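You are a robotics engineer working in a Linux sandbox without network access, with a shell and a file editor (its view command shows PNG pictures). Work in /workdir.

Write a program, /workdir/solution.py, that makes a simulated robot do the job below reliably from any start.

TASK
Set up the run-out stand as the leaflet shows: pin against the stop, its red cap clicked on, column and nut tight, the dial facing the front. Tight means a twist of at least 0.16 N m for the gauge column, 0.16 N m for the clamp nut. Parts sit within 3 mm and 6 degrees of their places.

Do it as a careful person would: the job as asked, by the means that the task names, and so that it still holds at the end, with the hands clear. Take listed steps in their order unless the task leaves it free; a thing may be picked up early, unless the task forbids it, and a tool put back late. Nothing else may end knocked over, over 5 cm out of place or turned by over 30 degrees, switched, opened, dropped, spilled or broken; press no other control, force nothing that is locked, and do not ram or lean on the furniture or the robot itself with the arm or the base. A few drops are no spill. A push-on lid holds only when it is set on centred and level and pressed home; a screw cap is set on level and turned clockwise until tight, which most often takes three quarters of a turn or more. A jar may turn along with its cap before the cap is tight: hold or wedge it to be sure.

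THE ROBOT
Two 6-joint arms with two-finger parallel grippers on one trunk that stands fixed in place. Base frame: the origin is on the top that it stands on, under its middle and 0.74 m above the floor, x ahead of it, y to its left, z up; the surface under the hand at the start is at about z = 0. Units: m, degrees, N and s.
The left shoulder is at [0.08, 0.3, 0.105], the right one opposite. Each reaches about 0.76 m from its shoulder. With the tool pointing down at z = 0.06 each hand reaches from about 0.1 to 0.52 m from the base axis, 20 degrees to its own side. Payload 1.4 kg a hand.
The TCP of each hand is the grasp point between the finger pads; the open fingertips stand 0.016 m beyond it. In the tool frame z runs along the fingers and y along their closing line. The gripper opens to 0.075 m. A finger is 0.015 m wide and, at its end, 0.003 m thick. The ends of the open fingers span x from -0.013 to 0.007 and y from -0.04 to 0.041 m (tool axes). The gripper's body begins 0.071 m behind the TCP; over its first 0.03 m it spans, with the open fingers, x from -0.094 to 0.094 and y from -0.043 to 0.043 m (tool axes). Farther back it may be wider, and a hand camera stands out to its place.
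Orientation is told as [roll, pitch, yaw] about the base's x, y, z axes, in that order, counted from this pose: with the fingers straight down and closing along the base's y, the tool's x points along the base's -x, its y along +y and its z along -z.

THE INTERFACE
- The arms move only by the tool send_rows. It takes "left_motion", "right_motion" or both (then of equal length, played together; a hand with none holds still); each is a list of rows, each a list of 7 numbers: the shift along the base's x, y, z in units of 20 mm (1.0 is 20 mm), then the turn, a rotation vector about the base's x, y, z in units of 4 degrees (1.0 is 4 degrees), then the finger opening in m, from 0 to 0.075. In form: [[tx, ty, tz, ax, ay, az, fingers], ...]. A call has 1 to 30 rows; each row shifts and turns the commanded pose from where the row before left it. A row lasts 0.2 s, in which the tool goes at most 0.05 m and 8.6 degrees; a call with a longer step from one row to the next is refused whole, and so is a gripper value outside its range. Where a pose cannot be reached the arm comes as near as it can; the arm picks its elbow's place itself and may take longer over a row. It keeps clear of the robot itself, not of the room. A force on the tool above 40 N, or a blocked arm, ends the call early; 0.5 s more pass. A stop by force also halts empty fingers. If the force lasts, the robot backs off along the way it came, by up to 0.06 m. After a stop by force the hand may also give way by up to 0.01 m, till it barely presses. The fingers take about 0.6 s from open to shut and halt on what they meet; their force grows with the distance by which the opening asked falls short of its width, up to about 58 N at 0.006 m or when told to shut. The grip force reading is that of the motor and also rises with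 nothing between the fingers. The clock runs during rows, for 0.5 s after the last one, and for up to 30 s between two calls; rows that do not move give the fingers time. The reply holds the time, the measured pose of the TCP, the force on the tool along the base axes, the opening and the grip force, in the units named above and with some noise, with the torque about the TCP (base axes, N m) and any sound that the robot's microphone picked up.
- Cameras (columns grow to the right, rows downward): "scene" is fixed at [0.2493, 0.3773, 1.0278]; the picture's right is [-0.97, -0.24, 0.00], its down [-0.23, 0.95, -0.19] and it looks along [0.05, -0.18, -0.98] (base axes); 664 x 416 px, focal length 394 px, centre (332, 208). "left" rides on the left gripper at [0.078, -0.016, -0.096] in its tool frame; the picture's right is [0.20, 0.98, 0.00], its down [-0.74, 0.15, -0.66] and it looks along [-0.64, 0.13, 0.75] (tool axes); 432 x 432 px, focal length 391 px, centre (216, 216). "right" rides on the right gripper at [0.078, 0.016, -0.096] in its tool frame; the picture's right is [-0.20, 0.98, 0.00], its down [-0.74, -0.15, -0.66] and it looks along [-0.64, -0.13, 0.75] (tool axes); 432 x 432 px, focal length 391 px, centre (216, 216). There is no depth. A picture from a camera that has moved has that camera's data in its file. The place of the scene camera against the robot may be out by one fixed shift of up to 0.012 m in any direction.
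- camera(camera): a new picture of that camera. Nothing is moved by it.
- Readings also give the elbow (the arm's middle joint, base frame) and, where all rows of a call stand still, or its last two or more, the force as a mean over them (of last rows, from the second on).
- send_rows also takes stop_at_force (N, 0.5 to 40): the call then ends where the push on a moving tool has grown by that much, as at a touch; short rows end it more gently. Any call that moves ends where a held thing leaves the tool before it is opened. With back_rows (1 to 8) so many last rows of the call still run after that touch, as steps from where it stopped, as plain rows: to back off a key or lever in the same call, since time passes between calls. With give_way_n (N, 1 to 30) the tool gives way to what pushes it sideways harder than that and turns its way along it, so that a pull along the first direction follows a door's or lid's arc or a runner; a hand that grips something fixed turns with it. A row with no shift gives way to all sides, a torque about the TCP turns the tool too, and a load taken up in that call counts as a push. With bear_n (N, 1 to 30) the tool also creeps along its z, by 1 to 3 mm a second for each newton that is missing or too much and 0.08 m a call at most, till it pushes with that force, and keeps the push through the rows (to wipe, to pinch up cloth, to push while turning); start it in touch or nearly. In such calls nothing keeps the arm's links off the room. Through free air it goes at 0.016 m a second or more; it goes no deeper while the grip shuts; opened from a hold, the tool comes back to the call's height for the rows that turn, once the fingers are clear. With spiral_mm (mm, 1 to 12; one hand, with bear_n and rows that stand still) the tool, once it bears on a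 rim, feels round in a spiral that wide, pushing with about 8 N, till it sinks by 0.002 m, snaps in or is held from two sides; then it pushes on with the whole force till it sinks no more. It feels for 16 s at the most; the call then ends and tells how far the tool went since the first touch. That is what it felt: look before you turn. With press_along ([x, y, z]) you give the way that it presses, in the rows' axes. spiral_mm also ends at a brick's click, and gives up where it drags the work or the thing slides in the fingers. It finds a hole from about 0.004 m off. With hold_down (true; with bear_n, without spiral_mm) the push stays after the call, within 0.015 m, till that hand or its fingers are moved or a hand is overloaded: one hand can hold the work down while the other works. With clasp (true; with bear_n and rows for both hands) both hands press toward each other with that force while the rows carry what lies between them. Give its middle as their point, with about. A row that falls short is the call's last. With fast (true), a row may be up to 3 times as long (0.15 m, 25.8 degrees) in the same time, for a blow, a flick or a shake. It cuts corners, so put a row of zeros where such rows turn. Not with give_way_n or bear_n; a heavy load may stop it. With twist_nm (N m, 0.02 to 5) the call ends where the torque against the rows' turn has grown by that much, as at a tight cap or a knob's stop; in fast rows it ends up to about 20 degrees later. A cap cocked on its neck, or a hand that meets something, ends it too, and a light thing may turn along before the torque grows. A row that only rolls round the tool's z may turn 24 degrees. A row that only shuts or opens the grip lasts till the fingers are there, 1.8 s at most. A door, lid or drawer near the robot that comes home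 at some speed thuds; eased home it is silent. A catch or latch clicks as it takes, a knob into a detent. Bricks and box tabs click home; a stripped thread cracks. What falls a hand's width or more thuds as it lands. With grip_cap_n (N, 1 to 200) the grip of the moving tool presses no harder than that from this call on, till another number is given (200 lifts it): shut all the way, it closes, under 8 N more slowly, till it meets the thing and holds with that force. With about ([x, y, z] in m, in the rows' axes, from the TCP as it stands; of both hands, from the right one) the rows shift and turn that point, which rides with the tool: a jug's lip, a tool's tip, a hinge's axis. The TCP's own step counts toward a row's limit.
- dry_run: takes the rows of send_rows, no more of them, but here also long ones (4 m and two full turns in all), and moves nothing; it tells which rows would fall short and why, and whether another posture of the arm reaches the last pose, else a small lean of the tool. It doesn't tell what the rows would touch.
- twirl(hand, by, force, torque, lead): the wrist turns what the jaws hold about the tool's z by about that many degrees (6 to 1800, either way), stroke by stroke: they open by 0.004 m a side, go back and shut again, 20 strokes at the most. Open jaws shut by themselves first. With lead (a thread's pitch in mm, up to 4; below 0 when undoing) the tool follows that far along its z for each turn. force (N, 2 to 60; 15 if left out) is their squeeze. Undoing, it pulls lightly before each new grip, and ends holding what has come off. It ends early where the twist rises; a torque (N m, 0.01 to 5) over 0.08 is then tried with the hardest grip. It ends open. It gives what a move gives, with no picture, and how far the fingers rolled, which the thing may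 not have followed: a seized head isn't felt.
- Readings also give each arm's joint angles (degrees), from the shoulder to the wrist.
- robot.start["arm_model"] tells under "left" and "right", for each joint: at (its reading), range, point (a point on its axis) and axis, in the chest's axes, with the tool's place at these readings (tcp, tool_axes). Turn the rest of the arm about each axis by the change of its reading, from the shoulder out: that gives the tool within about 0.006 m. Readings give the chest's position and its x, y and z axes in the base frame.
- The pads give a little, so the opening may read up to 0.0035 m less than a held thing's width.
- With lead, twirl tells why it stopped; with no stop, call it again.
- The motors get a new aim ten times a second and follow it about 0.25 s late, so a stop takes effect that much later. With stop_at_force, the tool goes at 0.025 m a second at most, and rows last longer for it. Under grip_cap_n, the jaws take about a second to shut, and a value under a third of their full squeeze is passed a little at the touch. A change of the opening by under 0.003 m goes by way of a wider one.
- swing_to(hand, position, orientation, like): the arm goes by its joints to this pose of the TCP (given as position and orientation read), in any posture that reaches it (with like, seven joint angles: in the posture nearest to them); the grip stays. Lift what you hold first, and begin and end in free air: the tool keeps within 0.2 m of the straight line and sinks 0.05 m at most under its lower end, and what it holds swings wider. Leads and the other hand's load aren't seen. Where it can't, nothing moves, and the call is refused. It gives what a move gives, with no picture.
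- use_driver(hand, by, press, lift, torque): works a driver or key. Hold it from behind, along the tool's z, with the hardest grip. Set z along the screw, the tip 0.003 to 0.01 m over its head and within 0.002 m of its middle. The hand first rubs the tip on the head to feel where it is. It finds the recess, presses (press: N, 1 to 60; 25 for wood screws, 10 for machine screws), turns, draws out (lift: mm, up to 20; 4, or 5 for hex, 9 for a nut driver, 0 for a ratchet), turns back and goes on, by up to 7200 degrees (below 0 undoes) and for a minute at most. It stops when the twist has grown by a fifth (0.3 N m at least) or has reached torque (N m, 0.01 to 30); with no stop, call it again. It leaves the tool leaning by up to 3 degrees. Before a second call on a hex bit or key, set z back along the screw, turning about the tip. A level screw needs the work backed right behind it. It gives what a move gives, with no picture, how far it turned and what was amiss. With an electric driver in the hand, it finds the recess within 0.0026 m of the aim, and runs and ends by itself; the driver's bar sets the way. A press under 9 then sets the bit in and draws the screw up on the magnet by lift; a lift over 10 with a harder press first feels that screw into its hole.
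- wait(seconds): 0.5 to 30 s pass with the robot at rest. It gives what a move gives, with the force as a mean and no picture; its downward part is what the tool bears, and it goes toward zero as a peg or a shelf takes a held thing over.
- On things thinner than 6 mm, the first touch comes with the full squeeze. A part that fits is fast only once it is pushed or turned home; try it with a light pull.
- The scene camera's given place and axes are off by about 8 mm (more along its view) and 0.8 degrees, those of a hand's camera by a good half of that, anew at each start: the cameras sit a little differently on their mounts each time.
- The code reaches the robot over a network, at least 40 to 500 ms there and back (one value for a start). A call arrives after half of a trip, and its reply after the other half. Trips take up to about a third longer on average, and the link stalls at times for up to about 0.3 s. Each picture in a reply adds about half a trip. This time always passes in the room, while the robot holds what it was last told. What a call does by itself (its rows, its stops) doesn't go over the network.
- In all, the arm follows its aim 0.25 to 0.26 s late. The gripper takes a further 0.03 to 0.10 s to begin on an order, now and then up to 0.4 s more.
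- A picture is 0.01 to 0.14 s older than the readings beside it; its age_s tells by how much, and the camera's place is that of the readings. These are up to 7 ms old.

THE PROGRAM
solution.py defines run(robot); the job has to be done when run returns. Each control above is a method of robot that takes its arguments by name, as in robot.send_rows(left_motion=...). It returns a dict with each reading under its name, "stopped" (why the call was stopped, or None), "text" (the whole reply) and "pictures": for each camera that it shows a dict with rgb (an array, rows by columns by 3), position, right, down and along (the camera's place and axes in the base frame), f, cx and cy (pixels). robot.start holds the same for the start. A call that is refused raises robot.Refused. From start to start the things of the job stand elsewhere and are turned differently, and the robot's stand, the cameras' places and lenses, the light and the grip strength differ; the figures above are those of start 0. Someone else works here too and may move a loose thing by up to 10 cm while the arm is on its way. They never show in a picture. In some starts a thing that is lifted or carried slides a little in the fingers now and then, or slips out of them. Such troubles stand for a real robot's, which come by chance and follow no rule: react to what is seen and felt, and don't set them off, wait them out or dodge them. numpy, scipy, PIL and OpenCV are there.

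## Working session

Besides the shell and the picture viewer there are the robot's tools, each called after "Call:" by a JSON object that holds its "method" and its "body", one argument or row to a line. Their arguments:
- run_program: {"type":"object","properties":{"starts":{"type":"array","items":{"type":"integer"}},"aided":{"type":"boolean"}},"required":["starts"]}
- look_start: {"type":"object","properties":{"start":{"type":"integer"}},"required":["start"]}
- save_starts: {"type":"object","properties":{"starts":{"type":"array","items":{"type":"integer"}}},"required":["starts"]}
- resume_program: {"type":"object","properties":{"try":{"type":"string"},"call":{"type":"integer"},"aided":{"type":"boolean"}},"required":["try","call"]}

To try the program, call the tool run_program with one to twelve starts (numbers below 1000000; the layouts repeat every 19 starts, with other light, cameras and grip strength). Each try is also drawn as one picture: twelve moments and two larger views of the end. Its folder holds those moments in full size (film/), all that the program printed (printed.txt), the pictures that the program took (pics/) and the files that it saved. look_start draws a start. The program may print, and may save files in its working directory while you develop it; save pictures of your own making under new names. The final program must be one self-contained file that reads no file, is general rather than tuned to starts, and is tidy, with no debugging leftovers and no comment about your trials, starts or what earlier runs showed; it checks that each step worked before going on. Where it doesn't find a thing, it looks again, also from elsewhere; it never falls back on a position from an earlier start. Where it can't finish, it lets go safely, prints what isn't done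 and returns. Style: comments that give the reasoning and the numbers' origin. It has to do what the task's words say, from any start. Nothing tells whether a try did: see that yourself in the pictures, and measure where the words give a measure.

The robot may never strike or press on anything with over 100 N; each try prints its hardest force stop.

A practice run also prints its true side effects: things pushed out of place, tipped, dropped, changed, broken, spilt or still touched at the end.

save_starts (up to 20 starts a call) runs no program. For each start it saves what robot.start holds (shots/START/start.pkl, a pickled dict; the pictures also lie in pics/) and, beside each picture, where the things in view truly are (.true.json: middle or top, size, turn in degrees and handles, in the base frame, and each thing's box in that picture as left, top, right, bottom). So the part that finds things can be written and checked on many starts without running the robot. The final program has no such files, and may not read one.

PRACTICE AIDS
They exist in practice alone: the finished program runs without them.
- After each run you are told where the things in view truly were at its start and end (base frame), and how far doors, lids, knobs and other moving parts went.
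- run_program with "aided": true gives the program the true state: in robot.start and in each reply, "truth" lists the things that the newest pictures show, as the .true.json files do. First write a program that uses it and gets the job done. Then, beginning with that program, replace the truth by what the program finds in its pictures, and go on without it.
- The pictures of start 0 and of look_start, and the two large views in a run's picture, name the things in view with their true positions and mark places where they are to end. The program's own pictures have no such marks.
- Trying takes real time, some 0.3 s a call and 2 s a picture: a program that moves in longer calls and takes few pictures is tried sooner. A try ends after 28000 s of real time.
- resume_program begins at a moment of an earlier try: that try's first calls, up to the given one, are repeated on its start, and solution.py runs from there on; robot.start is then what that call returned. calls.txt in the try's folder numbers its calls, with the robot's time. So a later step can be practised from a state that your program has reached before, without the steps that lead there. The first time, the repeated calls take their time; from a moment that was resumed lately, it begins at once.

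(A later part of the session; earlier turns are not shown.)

```bash
cd /workdir; cat src/e_hand.py
```

```text
# ---------------------------------------------------------------- moving one hand

class Hand:
    """Takes true poses and postures, and turns them into rows for the motors."""
    STICK = DEG * np.array([0.05, 0.12, 0.2, 0.5, 0.5, 0.45])      # by how much friction makes each joint trail
    MOST_SAG = DEG * np.array([0.5, 0.8, 1, 1, 0.7, 0.7])          # a greater miss is not weight but an obstacle
    GIVE = 1 / np.array([220, 450, 400, 28, 20, 19])                # radians for each N m, from presses on the work
    DRAWN_IN = DEG * np.array([-25, 101, 99, 0, 0])                 # joints 2 to 6, with the hand well above the parts

    def __init__(self, robot, side):
        self.robot, self.side, self.arm = robot, side, Arm(robot.start, side)
        self.note(robot.start)
        self.aim, self.opening = self.read, OPEN        # the commanded pose is followed in the readings' terms
        self.sure = True                                # whether aim is exact; a stop leaves it a few mm off
        self.sense, self.sag = np.zeros(6), np.zeros(6)     # the command leads by sense * STICK + sag
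        self.width, self.snapped = None, False          # of what it holds; whether a snap was heard
        self.barred = []                                # postures that it has found no way to
        self.nominal = inv(self.read) @ camera_pose(robot.start['pictures'][side])
        self.survey = Survey(self.arm, self.nominal)

    def note(self, reply):
        self.reply, self.read = reply, read_pose(reply, self.side)
        self.q, self.gap = self.arm.solve(self.read), reply[self.side + '_finger_gap']
        self.force, self.moment = (np.array(reply[self.side + name]) for name in ('_contact_force', '_moment'))

    @property
    def tool(self):
        return self.survey.tool(self.q)

    def _row(self, step):
        return [*(step[:3] / 0.02).tolist(), *(step[3:] / (4 * DEG)).tolist(), self.opening]

    def send(self, aims, **options):
        """Rows through the commanded poses; gives the reason if they did not all run."""
        rows = []
        for step in map(difference, [self.aim, *aims], aims):
            count = int(max(np.linalg.norm(step[:3]) / 0.048, np.linalg.norm(step[3:]) / (8.4 * DEG))) + 1
            rows += count * [self._row(step / count)]
        self.aim = aims[-1]
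        for first in range(0, len(rows), 30):
            self.note(self.robot.send_rows(**{self.side + '_motion': rows[first:first + 30]}, **options))
            tap(self, aims[-1], len(rows), options)  #dbg
            self.snapped |= any(sound in str(self.reply.get('heard')) for sound in ('snap', 'click'))
            short = [key for key in self.reply if key.startswith(self.side + ' hand')]
            stopped = self.reply['stopped'] or ''.join(short)
            if stopped or 'bear_n' in options:      # the robot has dropped the other rows, or gone its own way
                self.aim, self.sure, self.sense = self.read, False, np.zeros(6)
                log('   STOP', stopped, self.force, self.gap)  #dbg
            if self.width and self.gap < self.width - 0.006:
                raise Dropped('the part has slipped out of the fingers')
            if stopped:
                return stopped

    def follow(self, postures, lead=0, **options):
        """Go through the given readings, each joint's command ahead of it by its friction."""
        commands = []
        for before, q in zip([self.q, *postures], postures):
            self.sense = np.clip(self.sense + (q - before) / (0.2 * DEG), -1, 1)
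            commands.append(q + self.sense * self.STICK + self.sag + lead)
        return self.send(self.arm.chain(np.array(commands))[0], **options)

    def must(self, postures, **options):
        stopped = self.follow(postures, **options)
        if stopped:
            raise Setback('the arm did not get through: ' + stopped)

    def press(self, T, point, force):
        """At a true pose, push with a point of the tool: each joint's command leads by what that force bends it.

        The wrist is ten times softer than the arm, so a command that merely lay beyond the work would push askew.
        """
        q = self.survey.motor_joints(T)
        _, axes, joints = self.arm.chain(self.survey.true_joints(q))
        if np.isnan(q).any():
            raise Setback('the way leads out of reach')
        self.must([q, q], lead=self.GIVE * (np.cross(axes, apply(T, point) - joints) @ force))

    def grip(self, opening, **options):
        self.opening = float(np.clip(opening, 0, OPEN))
        self.send([self.aim] * 2, **options)

    def resume(self):
        """In free air, make the commanded pose a known one again; rows only tell steps from it."""
        if not self.sure:
            read = self.read
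            try:
                self.note(self.robot.swing_to(hand=self.side, position=self.reply[self.side + '_position'],
                                              orientation=self.reply[self.side + '_orientation'],
                                              like=self.reply[self.side + '_joint angles']))
            except self.robot.Refused:
                log('   resume refused')  #dbg
                return
            self.aim, self.sure, self.sense = read, True, np.zeros(6)

    def paced(self, postures, speed):
        """Postures along straight lines in joint space that ease in and out; speed is in metres a row."""
        fine = np.concatenate([np.linspace(a, b, 40) for a, b in zip(postures, postures[1:])])
        poses = self.arm.chain(fine)[0]
        swing = np.linalg.norm(np.diff(poses[:, :3, :3], axis=0), axis=(1, 2)) / 2 ** 0.5
        way = np.r_[0, np.cumsum(np.maximum(np.linalg.norm(np.diff(poses[:, :3, 3], axis=0), axis=1), 0.27 * swing))]
        marks = [0.0]
        while marks[-1] < way[-1]:
            marks.append(marks[-1] + min(speed, 0.004 + 0.45 * min(1.6 * marks[-1], way[-1] - marks[-1])))
        return np.stack([np.interp(marks[1:] or marks, way, joint) for joint in fine.T], 1)

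    def draw_in(self):
        """Up and in toward the arm's own foot, without a swing to the side, where nothing has been seen yet."""
        first = self.arm.solve(shifted(self.read, 0.04 * Z - 0.07 * about(Z, self.q[0] / DEG)[:, 0]))
        first = np.clip(first, self.arm.limits[:, 0] + 3 * DEG, self.arm.limits[:, 1] - 3 * DEG)
        self.must(self.paced([self.q, first, np.r_[self.q[0], self.DRAWN_IN]], 0.03))

    def objection(self, postures):
        """What the robot, which keeps clear of itself, has against this way, if anything."""
        aims = self.arm.chain(np.array([q for q in postures if not np.isnan(q).any()]))[0]
        rows = [self._row(step) for step in map(difference, [self.aim, *aims], aims)]
        try:
            text = self.robot.dry_run(**{self.side + '_motion': rows})['text']
        except self.robot.Refused as refusal:
            return str(refusal)
        return text if 'short' in text else ''

    def line(self, T, step=0.008, start=None, **options):
        """Straight to a true pose, in rows of that length at the most."""
        start = self.tool if start is None else start
        way = difference(start, T)
        count = int(max(np.linalg.norm(way[:3]), 0.2 * np.linalg.norm(way[3:])) / step) + 1
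        postures = self.survey.motor_joints(np.array([moved(start, way * (i + 1) / count) for i in range(count)]))
        if np.isnan(postures).any():
            raise Setback('the way leads out of reach')
        self.must(postures, **options)

    def settle(self, T, point=(0, 0, 0), within=0.0007, tries=4):
        """Come to rest with a point of the tool as near as may be to where it is at T."""
        self.line(T)
        want, goal = self.survey.motor_joints(T), apply(T, point)
        for _ in range(tries):
            tool, axes, joints = self.arm.chain(self.survey.true_joints(self.q))
            miss, level = goal - apply(tool, point), np.linalg.norm(difference(tool, T)[3:]) < 0.5 * DEG
            if level and np.linalg.norm(miss) < within:
                break
            behind = want - self.q
            self.sag = np.clip(self.sag + 0.6 * behind * (self.sense * np.sign(behind) > 0.99), -self.MOST_SAG, self.MOST_SAG)
            if level:       # the wrist sticks most, so the three big joints make up the rest
                want = self.q + np.r_[np.linalg.solve(np.cross(axes[:3], goal - joints[:3]).T, miss), 0, 0, 0]
                self.sense[3:] *= 0.5
            else:
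                want = self.survey.motor_joints(T)
            self.must([want])

    def look(self):
        reply = self.robot.camera(camera=self.side)
        note_truth(reply)  #dbg
        picture = reply['pictures'][self.side]
        self.read = camera_pose(picture) @ inv(self.nominal)
        self.q = self.arm.solve(self.read)
        view = View(picture, self.q, self.gap)
        view.set_hand(self.survey.mount)
        return view

    def seat_camera(self, view):
        """Fit the fingers in a picture: that tells where the camera sits on the hand."""
        mount, covariance = self.survey.mount_prior
        to_tool = carried(inv(mount))
        covariance = to_tool @ covariance @ to_tool.T
        match = View(view.picture, view.q, view.gap).match(fingers(view.gap), inv(mount), covariance)
        if match and match.score > 0.45:
            to_camera = carried(inv(match.pose))
            covariance = np.linalg.inv(np.linalg.inv(covariance) + 0.1 * match.H)   # neighbouring points err alike
            self.survey.mount_prior = (inv(match.pose), to_camera @ covariance @ to_camera.T)
            self.survey.adjust(2)
            return True
        return False


# ---------------------------------------------------------------- keeping clear

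def robot_body(hands, resting):
    """The camera mast at the origin, the feet of both arms, and the arms that do not move."""
    body = Shape().lathe([(55, 0, 0), (55, 60, 0), (25, 120, 0), (25, 900, 0)])
    for hand in hands:
        body.fill(Shape().block((-38, -101, 0), (38, 101, 22)).lathe([(40, 0, 0), (40, 140, 0)]), frame(p=hand.arm.foot))
    for hand in resting:
        tool, _, joints = hand.arm.chain(hand.q)
        for a, b in zip(joints[1:4] / MM, joints[2:5] / MM):
            body.lathe([(50, -45, 0), (50, np.linalg.norm(b - a) + 45, 0)], a, unit(b - a))
        body.fill(Shape().block((-100, -65, -170), (100, 65, -50)).block((-65, -60, -50), (10, 60, 16)), tool)
    return body


def hand_balls(gap, mount):
    """Balls (centre, radius) in tool axes that fill the fingers, the gripper's body and the camera."""
    balls, half = [], gap / 2 / MM
    for z in (13, 7, 0, -8, -17, -27, -39, -52):
        back, front, inner, outer = (np.interp(-z, -FINGER[:, 0], column) for column in FINGER.T[1:])
        r = (outer - inner) / 2
        for x in np.linspace(back + r, front - r, 2 + int((front - back) / 25)):
            balls += [(x, side * (half + inner + r), z, r) for side in (-1, 1)]
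    roots = [(-84, 24, -62, 12), (-78, 14, -66, 14), (-54, 17, -66, 15), (-28, 17, -66, 15), (-4, 18, -66, 14)]
    balls += [(x, side * (half + y), z, r) for x, y, z, r in roots for side in (-1, 1)]
    balls += [(x, y, -80, 15) for x in (-81, -44, -7) for y in (-29, 0, 29)]        # the fingers' rails
    balls += [(-44, 0, -108, 36), (-44, 0, -150, 36), (-82, 0, -102, 18)]           # the motors
    camera = apply(mount, [0, 0, -0.013]) / MM                                      # a 26 mm cube on a stalk
    balls += [(*camera, 21)] + [(*(camera + s * ([-15, 0, -110] - camera)), 10) for s in (0.3, 0.55, 0.8)]
    return np.array(balls) * MM


def link_balls(axes, joints):
    """Centres and radii of balls along the forearm and round the wrist's motors, for a stack of postures."""
    centres = [(1 - s) * joints[:, 2] + s * joints[:, 3] for s in (0.3, 0.5, 0.75, 1)]
    return np.stack(centres + [joints[:, 4], joints[:, 4] - 0.062 * axes[:, 4]], 1), np.array([0.045] * 4 + [0.04, 0.044])


def shape_balls(shape, pose):
    """Points all over a shape's solids, as balls of no size."""
    points = []
    for corners in shape.corners:
        corners = corners[::1 + len(corners) // 13]
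        for a, b in itertools.combinations(corners, 2):
            points += list(np.linspace(a, b, 2 + int(np.linalg.norm(b - a) / 0.012)))
    points, kept = np.array(points), []
    far = np.linalg.norm(points - points.mean(0), axis=1)
    while len(kept) < 60 and far.max() > 0.004:
        kept.append(points[far.argmax()])
        far = np.minimum(far if len(kept) > 1 else np.inf, np.linalg.norm(points - kept[-1], axis=1))
    return np.c_[apply(pose, kept), np.zeros(len(kept))]


class Space:
    """How much room the arm has among given obstacles, and ways that keep it."""
    FAR = 0.04                                  # more room than this is of no interest
    TRAVEL = [0.4, 0.4, 0.3, 0.2, 0.2, 0.1]     # how far each joint moves the hand, in metres a radian

    def __init__(self, hand, obstacles, gap, load=None):
        self.hand, self.survey, self.obstacles, self.load = hand, hand.survey, obstacles, load
        balls = hand_balls(gap, self.survey.mount)
        # Balls go in groups, and only the groups that come near a solid's box are tested against it.
        groups = np.digitize(balls[:, 2], [-0.058, -0.02]) + 3 * (balls[:, 0] > 0.02)
        self.groups = [balls[groups == group] for group in set(groups)] + ([] if load is None else [load])
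        self.boxes = np.array([(corners.min(0), corners.max(0)) for corners in obstacles.corners])

    def _clearance(self, centres, radii):
        room = np.minimum((centres[..., 2] - radii).min(1), self.FAR)
        low, high = (centres - radii[:, None]).min(1), (centres + radii[:, None]).max(1)
        apart = np.maximum(self.boxes[:, 0, None] - high, low - self.boxes[:, 1, None]).max(2)
        for i in np.argsort(apart.min(1)):
            near = (apart[i] < room) & (room > -0.03)
            if near.any():
                points, planes = centres[near], self.obstacles.solids[i]
                outside = np.maximum(self.boxes[i, 0] - points, points - self.boxes[i, 1]).max(2)
                close = outside - radii < room[near, None]
                outside[close] = np.maximum(outside[close], (points[close] @ planes[:, :3].T + planes[:, 3]).max(1))
                room[near] = np.minimum(room[near], (outside - radii).min(1))
        return room

    def room(self, q):
        """For each posture, the least distance to an obstacle or the table."""
        tool, axes, joints = self.hand.arm.chain(self.survey.true_joints(q))
        room = self._clearance(*link_balls(axes, joints))
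        for balls in self.groups:
            free = room > -0.03
            if free.any():
                centres = balls[:, :3] @ tool[free, :3, :3].transpose(0, 2, 1) + tool[free, None, :3, 3]
                room[free] = np.minimum(room[free], self._clearance(centres, balls[:, 3]))
        # The camera on its stalk can also meet the upper arm.
        upper, eye = unit(joints[:, 2] - joints[:, 1]), tool[:, :3, 3] + tool[:, :3, :3] @ self.survey.mount[:3, 3] - joints[:, 1]
        along = np.clip((eye * upper).sum(1, keepdims=True), 0, self.hand.arm.links[0])
        return np.minimum(room, np.linalg.norm(eye - along * upper, axis=1) - 0.065)

    def cost(self, poses, spare=0.008):
        """For each row of poses that the tool is to pass: 0 if easy, more if tight, inf if not possible."""
        q = self.survey.motor_joints(poses)
        margin = self.hand.arm.margin(q).min(1)
        cost, ok = np.full(len(q), np.inf), margin > 2
        for barred in self.hand.barred:
            ok &= np.linalg.norm((q - barred) * self.TRAVEL, axis=2).min(1) > 0.025
        if ok.any():
            room = self.room(q[ok].reshape(-1, 6)).reshape(-1, q.shape[1]).min(1)
            cost[ok] = np.where(room > 0.1 * spare, 6 * np.maximum(0, 1 - room / spare) ** 2, np.inf)
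            cost[ok] += 2 * np.maximum(0, 1 - margin[ok] / 10) ** 2
        return cost

    def _raised(self, q, up, inward):
        """A posture higher up and nearer to the arm's foot; the tool tilts where the wrist runs out."""
        arm = self.hand.arm
        T = shifted(arm.chain(q)[0], up * Z - inward * about(Z, q[0] / DEG)[:, 0])
        return np.clip(arm.solve(T), arm.limits[:, 0] + 3 * DEG, arm.limits[:, 1] - 3 * DEG)

    def _price(self, route, least):
        dense = np.concatenate([np.linspace(a, b, 2 + int(abs(b - a).max() / (2.5 * DEG))) for a, b in zip(route, route[1:])])
        steps = np.linalg.norm(np.diff(dense, axis=0) * self.TRAVEL, axis=1)
        way, room = np.r_[0, np.cumsum(steps)], self.room(dense)
        # The tool strays by up to a centimetre when it moves fast, less where it eases in and out.
        need = np.minimum(0.02, np.minimum(room[0] + 0.3 * way, room[-1] + 0.3 * (way[-1] - way)))
        return np.inf if room.min() < least else way[-1] + 3 * np.maximum(0, need - room).max() / 0.02

    def _low_route(self, goal, least):
        """The cheapest way through a lattice round the direct one, where it costs to hold the load high.

        What slips out of the fingers low down lands softly and stays near.
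        """
        arm, start = self.hand.arm, self.hand.q
        direct = arm.chain(np.linspace(start, goal, 3 + int(np.linalg.norm((goal - start) * self.TRAVEL) / 0.015)))[0]
        chord = (direct[-1] - direct[0])[:3, 3] + 0.002 * about(Z, start[0] / DEG)[:, 1]
        sides, ups = np.arange(-5, 6)[:, None, None] * 0.022 * unit(np.cross(Z, chord)), np.arange(-8, 13)[:, None] * 0.012 * Z
        places = direct[:, None, None, :3, 3] + sides + ups
        swing = np.angle(((places - arm.foot) @ [1, 1j, 0]) / ((direct[:, None, None, :3, 3] - arm.foot) @ [1, 1j, 0]))
        poses = np.tile(direct[:, None, None], places.shape[1:3] + (1, 1))
        poses[..., :3, 3] = places
        poses[..., :3, :3] = Rotation.from_rotvec(swing.reshape(-1, 1) * Z).as_matrix().reshape(swing.shape + (3, 3)) @ poses[..., :3, :3]
        q = np.clip(arm.solve(poses), arm.limits[:, 0] + 2 * DEG, arm.limits[:, 1] - 2 * DEG).reshape(-1, 6)
        index, room = np.arange(len(q)).reshape(swing.shape), np.zeros(len(q))
        ends = index[[0, -1], 5, 8]
        q[ends] = start, goal
        tool = self.survey.tool(np.nan_to_num(q))
        height = (tool[:, 2, :3] @ self.load[:, :3].T).min(1) + tool[:, 2, 3]
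        ok = ~np.isnan(q).any(1) & (height > 0.005) & (height < 0.07 + max(0.08, *height[ends]))
        room[ok] = np.minimum(self.room(q[ok]), height[ok] - 0.005)
        toll = 1 + height / 0.03 + 40 * np.maximum(0, 1 - room / 0.022) ** 2
        steps = [(index[tuple(slice(max(0, -d), -d if d > 0 else None) for d in step)].ravel(),
                  index[tuple(slice(max(0, d), d if d < 0 else None) for d in step)].ravel())
                 for step in itertools.product((0, 1), (-1, 0, 1), (-1, 0, 1)) if any(step)]
        a, b = np.concatenate(steps, 1)
        a, b = (end[np.minimum(room[a], room[b]) > max(least - 0.005, 0)] for end in (a, b))
        lengths = np.hypot(np.linalg.norm((tool[a] - tool[b])[:, :3, 3], axis=1), 0.1 * np.linalg.norm(q[a] - q[b], axis=1))
        graph = coo_matrix((lengths * (toll[a] + toll[b]), (a, b)), (len(q), len(q))).tocsr()
        before, nodes = dijkstra(graph, indices=ends[0], return_predecessors=True)[1], [ends[1]]
        while before[nodes[0]] >= 0:
            nodes.insert(0, before[nodes[0]])
        route = q[nodes]
        route[1:-1] = (route[:-2] + 2 * route[1:-1] + route[2:]) / 4
        return [list(route)] if len(route) > 1 and self._price(route, least) < np.inf else []

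    def routes(self, goal):
        """Lists of postures from where the arm is to the goal, the easy ones first."""
        start = self.hand.q
        least = min(0.008, *self.room(np.array([start, goal]))) - 0.002
        if self.load is not None:
            yield from self._low_route(goal, least)
        fine = 0.25 + np.linalg.norm((goal - start) * self.TRAVEL)
        heights = [self.hand.arm.chain(q)[0][2, 3] for q in (start, goal)]
        options, poor = [[start, goal]], []
        for inward, up in itertools.product((0, 0.06, 0.14), (0.02, 0.05, 0.09, 0.14, 0.2)):
            a, b = (self._raised(q, max(heights) + up - z, inward) for q, z in zip((start, goal), heights))
            first, last = (self._raised(q, min(up, 0.05), 0) for q in (start, goal))
            options += [start, a, goal], [start, b, goal], [start, a, b, goal], [start, first, a, b, last, goal]
        for route in options:
            if not np.isnan(route).any():
                price = self._price(route, least)
                if price < fine:
                    yield route
                elif price < np.inf:
                    poor.append((price, route))
        for _, route in sorted(poor, key=lambda entry: entry[0]):
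            yield route

    def reach(self, goal, speed=0.035, then=()):
        """Go to a posture by a free way, if the robot would also go on from there to further poses."""
        hand = self.hand
        if not hand.arm.margin(goal) > 1:
            return False
        # The dry run lets a pose pass that falls a few mm short at the arm's own foot, so it is asked for more.
        then = [*then, *(shifted(T, 0.008 * unit((hand.arm.foot - T[:3, 3]) * [1, 1, 0])) for T in then[-1:])]
        for route in itertools.islice(self.routes(goal), 5 * (self.room(goal[None])[0] > 0)):
            postures = hand.paced(route, speed)
            objection = hand.objection([*postures[::-1 - len(postures) // 24][::-1], *map(self.survey.motor_joints, then)])
            if not objection:
                hand.sag *= 0.5     # it differs with the posture
                hand.must(postures)
                hand.resume()
                return True
            log('   objection', objection[:200].replace('\n', ' '))  #dbg
            if 'no clear posture' in objection:     # it is the last pose, whatever the route
                break
        log('   no route', (goal / DEG).round())  #dbg
        hand.barred.append(goal)
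        return False

    def go(self, T, speed=0.035, then=()):
        return self.reach(self.survey.motor_joints(T), speed, then)

    def viewpoints(self, target, toward, distance, below=0.2):
        """Tool poses, best first, from which the camera looks at a point from a given direction.

        below sets the point that far (as a slope) from the picture's middle, away from the fingers.
        """
        heading = bearing(target - self.hand.arm.foot)
        grid = np.array(list(itertools.product(range(-105, 106, 15), range(-50, 41, 10), (-25, 0, 25))))
        R = about(Z, heading) @ Rotation.from_euler('ZYX', grid, degrees=True).as_matrix() @ DOWN
        mount = self.survey.mount
        sight = R @ mount[:3, :3] @ unit([0, -below, 1])
        poses = np.tile(np.eye(4), (len(R), 1, 1))
        poses[:, :3, :3], poses[:, :3, 3] = R, target - distance * sight - R @ mount[:3, 3]
        q = self.survey.motor_joints(poses)
        cost = np.arccos(np.clip(-sight @ toward, -1, 1)) / (10 * DEG) + 0.3 * abs(q - self.hand.q).sum(1)
        cost[~(self.hand.arm.margin(q) > 4)] = np.inf
        order = np.argsort(cost)[:min(60, np.isfinite(cost).sum())]
        cost = cost[order] + self.cost(poses[order, None], 0.03) * 2
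        return [poses[order[i]] for i in np.argsort(cost) if cost[i] < np.inf]
```

```bash
cd /workdir; sed -n 248,302p src/h_fitter.py; cat src/i_job.py
```

```text
            pushed = doubt([5, 5, 0.3], [0.1, 0.1, 2])
            wide = view.match(stand, expected, covariance + pushed, screens)
            if wide and wide.score > max(bench.SURE, match.score + 0.12):
                log('  plate shifted', 'score %.2f' % wide.score, six(offset(expected, wide.pose)))  #dbg
                bench.enter(bench.plate, bench.pose(bench.plate), pushed)
                self.survey.add(bench.plate.key, view.q, wide)
                return bench.pose(bench.plate)
            if match.score < bench.FAINT:
                raise Missing(bench.plate)
        # Neighbouring edge points err alike, so where they tell little, as of the tilt, the arm knows better.
        H, b = 0.05 * match.H, 0.05 * (match.b + match.H @ offset(expected, match.pose))
        log('   tempered', six(np.linalg.solve(H + np.linalg.inv(spread), b)))  #dbg
        return self.survey.camera(view.q) @ nudge(expected, np.linalg.solve(H + np.linalg.inv(spread), b))

    def bring(self, places, final=False):
        """Carry the held part to just before the best of some places; gives that place and the part's turn."""
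        bench, kind = self.bench, self.bench.held.kind
        bench.watch()
        planner = Planner(bench, bench.held, [Grip(inv(bench.hold), self.hand.width, 0)])
        places = places if final else [place for rest in places for place in planner.releases(rest)]
        costs = [(planner.seating(place) if final else planner.access(place, PLAY / 2))[0] + place.cost for place in places]
        costs = np.reshape(costs, (len(places), len(kind.turns)))
        for i, j in zip(*np.unravel_index(np.argsort(costs, None)[:6], costs.shape)):
            place, home = places[i], places[i].pose @ kind.turns[j] @ inv(bench.hold)
            if costs[i, j] < np.inf and bench.space().go(shifted(home, (place.depth + HOVER) * place.way), 0.016, [home]):
                return place, kind.turns[j]
        raise Setback('the arm cannot bring the %s to its place' % kind.name)

    def slide(self, home, way, depth=0, force=0, enough=0.001):
        """Take the part to a tool pose by short steps, till it stops following; gives how far it stays short.

        If that is more than enough, a push that grows up to the force takes it on.
        """
        hand, tip = self.hand, self.bench.hold[:3, 3]

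        def short():
            return (apply(hand.tool, tip) - apply(home, tip)) @ way

        def note(tag):  #dbg
            miss = apply(hand.tool, tip) - apply(home, tip); log('     slide', tag, 'short %.1f' % (short() / MM), ((miss - way * short()) / MM).round(1), six(difference(hand.tool, home))[3:].round(1), hand.force)  #dbg
        level, push, hand.snapped = short(), 5, False
        while level > -0.002 and short() - level < 0.002:       # that much trailing is a push of 7 N at the most
            before, level = level, level - (0.005 if 0.007 < level < depth - 0.005 else 0.002)
            hand.line(shifted(home, level * way), 0.0025, shifted(home, before * way))
            note('level %.1f' % (level / MM))  #dbg
        while push <= force and short() > enough and not hand.snapped and np.linalg.norm(hand.force) < 30:
            before = short()
            hand.press(shifted(home, before * way), tip, -push * way)
            note('push %d' % push)  #dbg
            push += 5 * (before - short() < 0.001)
        return short()

    def set_down(self, rests):
        """Lay the held part on the handiest of some rests or, failing that, on the table in any way that it can."""
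        bench, hand, thing = self.bench, self.hand, self.bench.held


# ---------------------------------------------------------------- the job

class Job:
    """Goes through the leaflet's steps, and makes good what goes wrong on the way."""
    TRIES = 10      # for one step

    def __init__(self, robot):
        self.robot, self.hands = robot, [Hand(robot, side) for side in ('left', 'right')]
        self.bench = self.finder = self.fitter = None
        self.parts = {}     # the thing that serves for each step, once it is chosen

    def begin(self):
        """Find the work, with the arm that is nearer to it."""
        for hand in self.hands:
            hand.draw_in()
        feet, known = np.array([hand.arm.foot for hand in self.hands]), robot_body(self.hands, self.hands)
        scene = View(self.robot.camera(camera='scene')['pictures']['scene'])
        leaflet, middle = in_scene(scene, LEAFLET, known, feet), np.array([0.3, 0, 0])
        if leaflet is not None:
            known.fill(LEAFLET.shape, leaflet).fill(WALL, leaflet)
            middle = apply(leaflet, -0.29 * Y)      # the work lies in front of it
        plate = in_scene(scene, PLATE, known, feet)
        middle = middle if plate is None else plate[:3, 3]
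        for hand in sorted(self.hands, key=lambda hand: np.linalg.norm(hand.arm.foot - middle)):
            log('arm', hand.side, middle, leaflet is not None and show(leaflet))  #dbg
            self.bench = Bench(hand, robot_body(self.hands, [other for other in self.hands if other is not hand]))
            self.finder, self.fitter = Finder(self.bench, middle), Fitter(self.bench)
            if leaflet is not None:
                self.bench.enter(Thing(LEAFLET), leaflet, doubt([20, 20, 0.5], [0.3, 0.3, 2]))
            if self.finder.first():
                return
        raise Setback('no base plate is to be seen within reach')

    def recover(self, trouble, seat, again):
        """Get the hand clear and the map right; where trouble comes again, the part gets a new grip."""
        bench, hand, fitter = self.bench, self.bench.hand, self.fitter
        lost, hints = getattr(trouble, 'thing', None), []
        if isinstance(trouble, Dropped):
            lost, width, hand.width = bench.held, hand.width, None
            hints = [bench.survey.poses[lost.key], bench.pose(bench.plate) @ seat]
            bench.enter(lost, bench.pose(lost), doubt(5, 5))
            bench.held = None
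            hand.grip(width + PLAY / 2)
        elif lost in bench.things:
            bench.phantoms.append((lost, bench.pose(lost)))
        fitter.withdraw()
        if lost:
            self.finder.again(lost, bench.pose(lost), hints)
            fitter.looked_for = lost
        elif isinstance(trouble, Cornered) and again:
            fitter.shove(trouble.cornered)
        elif bench.held and again:
            fitter.put_away(seat)

    def step(self, number, trouble=None):
        (kind, seat), bench = STEPS[number], self.bench
        if number not in self.parts:
            goal = apply(bench.pose(bench.plate), seat[:3, 3])
            self.parts[number] = min(bench.loose(kind), key=lambda thing: np.linalg.norm(bench.pose(thing)[:3, 3] - goal))
        thing, bench.hand.barred = self.parts[number], []
        for attempt in range(self.TRIES):
            log('STEP', number, kind.name, trouble or '', 't=%.0f' % bench.hand.reply['time']); dump(bench, number, attempt)  #dbg
            try:
                if trouble:
                    print('%s: %.80s' % (kind.name, trouble))
                    self.recover(trouble, seat, attempt % 2 == 0)
                if thing not in bench.things:
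                    raise Missing(thing)
                self.fitter.fit(thing, seat)
                return attempt == 0
            except Setback as setback:
                trouble = setback
        raise Setback('gave up on the ' + kind.name)

    def check(self):
        """Look the stand over from both sides, and fit anew what has left its place since its step."""
        bench, fitter = self.bench, self.fitter
        # What is screwed on, or has the column through it, cannot be knocked off.
        doubtful = {number: thing for number, thing in self.parts.items() if thing.kind in (VEE, STOP, PIN, CAP, DIAL)}
        for heading in -45, 45:
            view = doubtful and bench.inspect(apply(bench.pose(bench.plate), 0.07 * Z), heading, 50, 0.28)
            for number, thing in list(doubtful.items()) if view else ():
                if fitter.measure(view, thing, STEPS[number][1])[1] < 0.002:
                    del doubtful[number]
        log('doubtful', list(doubtful))  #dbg
        for number, thing in doubtful.items():
            try:
                fitter.confirm(thing, STEPS[number][1])
            except Setback as setback:
                self.step(number, setback)

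    def work(self):
        self.begin()
        for number in range(len(STEPS)):
            if not self.step(number) or number == len(STEPS) - 1:     # a part that fell may have hit another
                self.check()

    def finish(self):
        """Put down what the hand still holds, and draw it clear."""
        bench = self.bench
        for _ in range(4 if bench else 0):
            try:
                self.fitter.withdraw()
                if bench.held:
                    self.fitter.set_down(bench.rests(bench.held))
                if bench.space().reach(np.r_[bench.hand.q[0], Hand.DRAWN_IN]):
                    return
            except Dropped:
                bench.held = bench.hand.width = None
            except Setback as setback:
                print(setback)
                bench.scene_eye = None      # a thing that has been moved need not be found any more


def run(robot):
    job = Job(robot)
    try:
        job.work()
    except (Setback, robot.Refused) as setback:
        print(setback)
    finally:
        job.finish()
    undone = [kind.name for number, (kind, _) in enumerate(STEPS) if number not in job.parts or job.parts[number].seat is None]
    print('Not fitted: ' + ', '.join(undone) if undone else 'The stand is set up.')
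    log('END', undone, judge(job))  #dbg
```

```bash
cd /workdir; cat src/f_bench.py; cat src/b_parts.py | sed -n 95,213p
```

```text
# ---------------------------------------------------------------- what is known to be where

# A place for a part: its pose, the direction from which it is entered, how far the part slides in,
# how much it is disliked, and the pose that the part then sinks into, if that is another.
Place = namedtuple('Place', 'pose way depth cost ends', defaults=[Z, 0, 0, None])


class Thing:
    """Loose, it has a key in the survey; fitted, a seat on the plate."""

    def __init__(self, kind):
        self.kind, self.key, self.seat = kind, None, None


class Bench:
    """The map of the table, as one hand sees it."""
    # Shares of a thing's edge: 0.65 to 0.9 are found where it is, up to 0.5 where it is half a width off.
    FAINT, GOOD, SURE = 0.3, 0.45, 0.56

    def __init__(self, hand, body):
        self.hand, self.survey, self.body = hand, hand.survey, body
        self.things, self.plate = [], Thing(PLATE)
        self.held, self.hold = None, None       # the thing in the hand, and its pose in the tool's frame
        self.unsure = Shape()                   # where things may stand that are not on the map
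        self.spots = []                         # on the table, where no stranger lies
        self.phantoms = []                      # things and poses at which they were sought in vain
        self.scene_eye = None
        self.keys = itertools.count()

    def pose(self, thing):
        if thing is self.held:
            return self.hand.tool @ self.hold
        return self.survey.poses[thing.key] if thing.seat is None else self.pose(self.plate) @ thing.seat

    def loose(self, kind):
        return [thing for thing in self.things if thing.kind is kind and thing.seat is None]

    def poses(self, kind):
        return [self.pose(thing) for thing in self.loose(kind)]

    def fitted(self):
        return [thing for thing in self.things if thing.seat is not None]

    def gauge_arm(self):
        return next(thing for thing in self.fitted() if thing.kind is ARM)

    def swing(self):
        """How far along the pin the gauge arm's front hole lies from its place."""
        return apply(self.gauge_arm().seat, [0, -0.04, 0.008])[0]

    def enter(self, thing, pose, covariance):
        """Put a thing on the map, or anew after it may have moved."""
        thing.key, thing.seat = next(self.keys), None
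        self.survey.place(thing.key, pose, covariance)
        if thing not in self.things:
            self.things.append(thing)

    def stand(self, but=None):
        """The plate and all that sits on it, as one shape."""
        shape = Shape().join(PLATE.shape, np.eye(4))
        for thing in self.fitted():
            if thing is not but:
                shape.join(thing.kind.shape, thing.seat)
        return shape

    def solids(self, but=(), seen_from=np.eye(4)):
        shape = Shape()
        for thing in self.things:
            if thing not in but:
                shape.fill(thing.kind.shape, inv(seen_from) @ self.pose(thing))
        return shape

    def screens(self, view, but):
        """All that may hide something in a picture, in the camera's frame."""
        shape = self.solids([*but, self.held], self.survey.camera(view.q))
        if self.held and self.held not in but:
            shape.fill(self.held.kind.shape, inv(self.survey.mount) @ self.hold)
        return shape

    def obstacles(self, but=()):
        shape = self.solids([*but, self.held]).fill(self.body, np.eye(4))
        for pose in self.poses(LEAFLET):
            shape.fill(WALL, pose)
        return shape

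    def space(self, gap=None, loaded=True, but=()):
        load = shape_balls(self.held.kind.shape, self.hold) if self.held and loaded else None
        gap = max(self.hand.gap, self.hand.opening) if gap is None else gap
        return Space(self.hand, self.obstacles(but).fill(self.unsure, np.eye(4)), gap, load)

    def sunk(self, thing):
        """How far a thing must rise to be out of the holder."""
        foot = self.pose(thing)[:3, 3]
        inside = any(HOLDER.shape.distance(apply(inv(holder), foot + 0.005 * Z)) < -0.003 for holder in self.poses(HOLDER))
        return HOLDER_TOP * MM - foot[2] if inside else 0.0

    def free_spots(self, thing):
        """Three spots on the table with room for a leaning hand, at a distance where the arm is nimble."""
        obstacles, foot, spots = self.obstacles([thing]), self.hand.arm.foot, []

        def worth(spot):
            return min(obstacles.distance(spot + 0.01 * Z), 0.1) - 0.5 * abs(np.linalg.norm(spot - foot) - 0.29)

        for spot in sorted(self.spots, key=worth, reverse=True):
            if len(spots) < 3 and all(np.linalg.norm(spot - other) > 0.08 for other in spots):
                spots.append(spot)
        return spots

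    def rests(self, thing):
        """Places where a part can lie while the hand takes a new grip."""
        kind, obstacles, spots, places = thing.kind, self.obstacles([thing]), self.free_spots(thing), []
        if kind in (CAP, NUT):      # from a higher place the hand can take a low part from the side
            spots += [apply(holder, MM * np.array([x, 0, HOLDER_TOP])) for holder in self.poses(HOLDER) for x in (-62, -27, 35, 62)]
            spots += [apply(self.pose(self.plate), MM * np.array([x, 35, SEAT])) for x in (-72, 72)]
        for stance, period in kind.stances[kind in HOLES:]:     # those from the holder cannot stand by themselves
            for spot, heading in itertools.product(spots, np.arange(0, period, 30)):
                pose = frame(about(Z, heading), spot) @ stance
                points = apply(pose, np.concatenate(kind.shape.corners))
                points[:, 2] = np.maximum(points[:, 2], spot[2] + 0.009)
                rolls = len(kind.turns) >= ROUND and abs(stance[2, 2]) < 0.9
                if obstacles.distance(points).min() > 0.007 and not (rolls and spot[2] > 0):
                    places.append(Place(pose, cost=9 * rolls))
        if kind is DIAL:            # in the gauge arm it can stand facing any way
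            hole = self.pose(self.plate) @ shifted(dict(STEPS)[DIAL], self.swing() * X)
            places += [Place(hole @ frame(about(Z, heading)), Z, kind.depth, 2) for heading in range(30, 360, 30)]
        return places

    def makeshift_rests(self):
        """Poses just over the table for the held part, in which the hand needs hardly lean."""
        corners, places = np.concatenate(self.held.kind.shape.corners), []
        for spot, lean, height in itertools.product(self.free_spots(self.held), (0, 25), (0.002, 0.008, 0.016)):
            R = about(Z, bearing(spot - self.hand.arm.foot)) @ about(Y, -lean) @ DOWN @ self.hold[:3, :3]
            pose = frame(R, spot - R @ self.held.kind.middle * [1, 1, 0] + (height - (corners @ R[2]).min()) * Z)
            places.append(Place(pose, cost=100 + height / MM, ends=pose))
        return places

    def unexplained(self, view, thing):
        """A picture without the edges of the other things on the map, which a lost one might be taken for."""
        eye, traces = self.survey.camera(view.q), []
        for other in self.things:
            if other is not thing and other is not self.held and other.seat is None:
                whole = other is self.plate
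                shape, screens = self.stand(thing) if whole else other.kind.shape, self.screens(view, [thing, other] + whole * self.fitted())
                seen = inv(eye) @ self.pose(other)
                if view.shows(apply(seen, other.kind.middle), other.kind.radius):
                    match = other.kind in (PLATE, HOLDER) and view.match(shape, seen, doubt(2, 0.5), screens, 1)
                    seen = match.pose if match and match.score > self.GOOD else seen
                    points, normals, _ = view.trace(shape, seen, screens)
                    traces.append((apply(seen, points), normals))
        return view.without(traces)

    def sight(self, view, thing, least=GOOD, off=0):
        """Look for a loose thing, or the whole stand, where the map has it, or some mm off; a good match refines the map."""
        whole = thing is self.plate
        shape = self.stand() if whole else thing.kind.shape
        expected, covariance = self.survey.expect(view.q, thing.key)
        spread = in_axes(doubt([off, off, 0.4 * off], [0.1 * off, 0.1 * off, 0.5 * off]), self.pose(thing)[:3, :3])
        match = view.match(shape, expected, covariance + spread, self.screens(view, [thing] + (self.fitted() if whole else [])))
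        if match: log('  sight', thing.kind.name, 'score %.2f len %d' % (match.score, match.length), six(offset(expected, match.pose)), snap(thing.kind.name, view, [(shape, match.pose)]))  #dbg
        if match and match.score > least:
            if off:
                self.enter(thing, self.pose(thing), spread)
            self.survey.add(thing.key, view.q, match)
            return match

    def hidden(self, view, thing):
        """Whether other things hide most of a thing in a picture."""
        seen = inv(self.survey.camera(view.q)) @ self.pose(thing)
        behind, alone = (view.trace(thing.kind.shape, seen, screens)[2].sum() for screens in (self.screens(view, [thing]), None))
        return behind < 0.6 * alone

    def way_round(self, view, thing, seen):
        """By how many edge points a picture speaks for a part at a pose, and against it lying end for end."""
        (edges, reverse), screens = TELLTALES[thing.kind], self.screens(view, [thing])
        matches = [view.match(edges, pose, doubt(0.4, 0.1), screens, 1) for pose in (seen, seen @ reverse)]
        return sum(sign * (match.score - self.GOOD) * match.length for sign, match in zip((1, -1), matches) if match)

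    def inspect(self, target, heading, slant, distance):
        """A picture of a point, from a heading (0 is the arm's side) and a slant from the vertical."""
        toward = about(Z, bearing(self.hand.arm.foot - target) + heading) @ about(Y, slant) @ Z
        if any(self.space().go(T) for T in self.space(OPEN).viewpoints(target, toward, distance)[:3]):
            return self.wide_look()

    def wide_look(self):
        if not self.held and self.hand.opening < OPEN:      # open fingers hide less
            self.hand.grip(OPEN)
        return self.hand.look()

    def scene(self):
        return View(self.hand.robot.camera(camera='scene')['pictures']['scene'])

    def watch(self, view=None):
        """Raise Missing if a picture shows bare mat where the map has a thing: it may now stand in the way."""
        eye = self.survey.camera(view.q) if view else self.scene_eye
        if eye is None:
            return
        view = view or self.scene()
        for thing in self.things:
            kind, seen = thing.kind, inv(eye) @ self.pose(thing)
            # A pin or a rod mirrors the mat too well for this test.
            if thing.seat is None and thing is not self.held and kind not in (PIN, ROD, LEAFLET):
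                if view.shows(apply(seen, kind.middle), -kind.radius):
                    mask = view.cover(kind.shape, seen)
                    share = (view.colours[cv2.dilate(mask, np.ones((7, 7))) > 0] != MAT).sum() / mask.sum()
                    if share < 0.3: log('   watch', kind.name, 'scene' if view.q is None else 'hand', '%.2f' % share)  #dbg
                    if share < (0.5 if kind in (PLATE, HOLDER) else 0.03):
                        raise Missing(thing)
    return shape.lathe(stem).lathe([(3.9, 100, 0), (3.9, 108.5, 1)])


def gauge_holder():
    return Shape(3).box((-88, -27, 0), (88, 27, HOLDER_TOP))


def leaflet():
    shape = Shape(6).prism([(-210, -96, 0), (-210, 96, 0), (-210, 39, 265)], 420 * X)
    shape.solid([(x, y, z) for x in (-210, 210) for y, z in ((-96, 0), (96, 0), (39, 265))])
    return shape


# pose: of the tool in the part's frame; width: of the part between the pads; cost: how much it is disliked.
Grip = namedtuple('Grip', 'pose width cost')
MAT, RED, BLUE, BRASS, GREY = range(5)      # grey stands for white and black too
STEEP = range(-10, 51, 10)


def grips(point, width, tilts, best, heading=0, deep=0, cost=0.0):
    """Grips that bring the pads, deep mm beyond the TCP, to a point of the part.

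    The fingers lean by each tilt toward the heading; the camera then is under them.
    """
    return [Grip(at(*point, about(Z, heading) @ about(Y, -tilt) @ DOWN) @ at(0, 0, -deep), width * MM,
                 cost + abs(tilt - best) / 25) for tilt in tilts]


def makeshifts(point, width, deeps, heading=0, cost=2.0, step=10):
    """Grips from all round, for a part that has fallen over; the nearer to the fingertips, the less sure."""
    return [grips(point, width, [tilt], tilt, heading, deep, cost + deep / 8)[0] for tilt in range(0, 360, step) for deep in deeps]


def rescues(heights, width, deep):
    """Grips toward the ends of a long part, for getting it out of a corner."""
    return [grip for z in heights for grip in grips((0, 0, z), width, (-110, -90, -70, 70, 90, 110), 0, deep=deep, cost=1)]


class Kind:
    """One kind of thing, and how it is handled."""

    def __init__(self, name, shape, folds=1, flips=False, colour=GREY, falls=(), grips=(), depth=0, way=Z):
        self.name, self.shape, self.colour, self.grips = name, shape, colour, grips
        self.depth, self.way = depth * MM, way      # how far it slides home, and from which side of the plate
        points = np.concatenate([*shape.corners, shape.edges[:, :3]])
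        self.middle = (points.min(0) + points.max(0)) / 2
        self.radius = np.linalg.norm(points - self.middle, axis=1).max()
        volumes = [ConvexHull(corners).volume for corners in shape.corners]
        self.balance = np.average([corners.mean(0) for corners in shape.corners], 0, volumes)
        centred = frame(p=self.middle)
        self.turns = np.array([frame(about(Z, 360 * i / folds)) for i in range(folds)])     # that leave it the same
        if flips:
            self.turns = np.r_[self.turns, centred @ frame(about(Y, 180)) @ inv(centred) @ self.turns]
        # How it can lie on the table, with its middle over the origin, and after how many degrees that looks the same.
        self.stances = []
        for R in [np.eye(3), *falls]:
            place = -R @ self.middle * [1, 1, 0] - (points @ R[2]).min() * Z * bool(self.stances)
            self.stances.append((frame(R, place), 360 / (self.turns[:, :3, :3] @ R[2] @ R[2] > 0.999).sum()))


WALL = Shape().block((-900, 90, 0), (900, 300, 900))      # in the leaflet's frame: nothing behind it is safe
ROUND = 24
LYING, ON_EDGE, OVER = about(Y, 90), about(X, 90), about(Y, 180)
PLATE = Kind('base plate', base_plate())
HOLDER = Kind('holder', gauge_holder(), 2)
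LEAFLET = Kind('leaflet', leaflet())
VEE = Kind('vee block', vee_block(), 2, falls=[LYING, ON_EDGE, OVER], depth=9,
           grips=grips((0, 0, 26), 44, STEEP, 5) + grips((0, 0, 22), 26, STEEP, 5, 90, cost=0.5)
           + makeshifts((0, 0, 22), 44, (3, 8)) + makeshifts((0, 0, 20), 26, (2, 7), 90))
STOP = Kind('end stop', end_stop(), 4, True, BRASS, [LYING], depth=11,
            grips=grips((0, 0, 46), 16, STEEP, 10) + makeshifts((0, 0, 38), 16, (7, 10)) + rescues([54], 16, 8))
PIN = Kind('test pin', test_pin(), ROUND, falls=[LYING], depth=7,
           grips=[grip for z in (66, 76, 88) for grip in grips((0, 0, z), 12, range(35, 76, 10), 60, deep=6)
                  + grips((0, 0, z), 12, (-75, -65, -55), -65, deep=6, cost=0.5)]
           + makeshifts((0, 0, 74), 12, (10, 12)) + rescues((20, 46, 102, 126), 12, 11))
CAP = Kind('red cap', red_cap(), ROUND, colour=RED, falls=[OVER, LYING, about(Y, 128)], depth=12, way=X,
           grips=grips((0, 0, 11), 36, (0, 20, 30, 35, 40, 50, 60, 70, 80), 70, deep=9)
           + makeshifts((0, 0, 11), 36, (9,)) + makeshifts((0, 0, 6), 36, (9,)))
COLUMN = Kind('gauge column', gauge_column(), ROUND, falls=[about(Y, 94.2)], depth=7,
              grips=grips((0, 0, 62), 16, STEEP, 0) + makeshifts((0, 0, 42), 16, (6, 9)) + rescues((24, 68), 16, 7))
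SLEEVE = Kind('height sleeve', height_sleeve(), ROUND, True, BLUE, [LYING], depth=74,
              grips=grips((0, 0, 36), 24, STEEP, 10) + grips((0, 0, 26), 24, STEEP, 10, cost=0.5)
              + makeshifts((0, 0, 32), 24, (4, 8)) + rescues([44], 24, 8))
ROD = Kind('guide rod', guide_rod(), ROUND, True, falls=[LYING], depth=11,
           grips=grips((0, 0, 70), 10, STEEP, 20) + grips((0, 0, 80), 10, STEEP, 20)
           + makeshifts((0, 0, 62), 10, (11, 13)) + rescues((47, 84), 10, 12))
ARM = Kind('gauge arm', gauge_arm(), 1, True, falls=[LYING], depth=23,
           grips=[grip for heading in (90, -90) for y in (-36, -25, -14, -3, 8, 20, 32)
                  for grip in grips((0, y, 11), 30, range(-30, 41, 10), 0, heading, 8, (y / 20) ** 2)]
           + [grip._replace(pose=at(0, 0, 8, LYING) @ grip.pose) for heading in (90, -90)
              for y in (-35, 0, 35) for grip in grips((0, y, 9), 16, (-20, 0, 20, 40), 0, heading, 9, 2 + abs(y) / 20)])
NUT = Kind('clamp nut', clamp_nut(), ROUND, falls=[OVER, LYING, about(Y, 52.5)], depth=7,
           grips=grips((0, 0, 15), 32, range(0, 41, 10), 0, deep=5) + makeshifts((0, 0, 15), 32, (7,)) + makeshifts((0, 0, 12), 32, (11,)))
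DIAL = Kind('dial gauge', dial_gauge(), falls=[ON_EDGE, ON_EDGE.T], depth=40,
            grips=grips((0, -2, DIAL_HUB), 56, range(0, 61, 10), 30, 90) + grips((0, 0, 75), 20, range(0, 61, 10), 30, cost=1)
            + grips((0, 0, 75), 20, range(0, 61, 10), 30, 180, cost=1)
            + [grip for heading in (90, -90) for grip in makeshifts((0, 0, DIAL_HUB), 56, (6, 10), heading)])

SCREWED = COLUMN, NUT
SWINGING = ARM, DIAL        # even under a tight nut they have some degrees of play round the column
# Two parts look much the same end for end: the edges that tell, and the turn that takes one way into the other.
TELLTALES = {PIN: (pin_step().fill(PIN.shape, np.eye(4)), at(0, 0, 138.2, OVER)),
             ARM: (arm_holes().fill(ARM.shape, np.eye(4)), frame(about(Z, 180)))}
HOLES = {PIN: (62, 8), ROD: (8, 18), DIAL: (-62, 6)}      # along the holder, and the height of the hole's floor

# The leaflet's steps, with each part's place on the plate. A 12 mm pin lies 6 * sqrt(2) above the root of a vee.
SEAT = 22.6     # the plate's true top; its edge, which is what shows, is chamfered
PIN_HEIGHT = SEAT + 28 + 8.5
STEPS = [(VEE, at(-DOWELS, PIN_LINE, SEAT)),
         (VEE, at(DOWELS, PIN_LINE, SEAT)),
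         (STOP, at(SOCKET, PIN_LINE, SEAT - 11.6)),
         (PIN, at(SOCKET + 8, PIN_LINE, PIN_HEIGHT, LYING)),
         (CAP, at(SOCKET + 8 + 138, PIN_LINE, PIN_HEIGHT, LYING)),
         (COLUMN, at(0, STUD, SEAT)),
         (SLEEVE, at(0, STUD, SEAT + 16.4)),
         (ROD, at(0, ROD_HOLE, SEAT - 11.6)),
         (ARM, at(0, STUD - 38, SEAT + 67)),
         (NUT, at(0, STUD, SEAT + 83)),
         (DIAL, at(0, PIN_LINE, PIN_HEIGHT + 6.4))]
```

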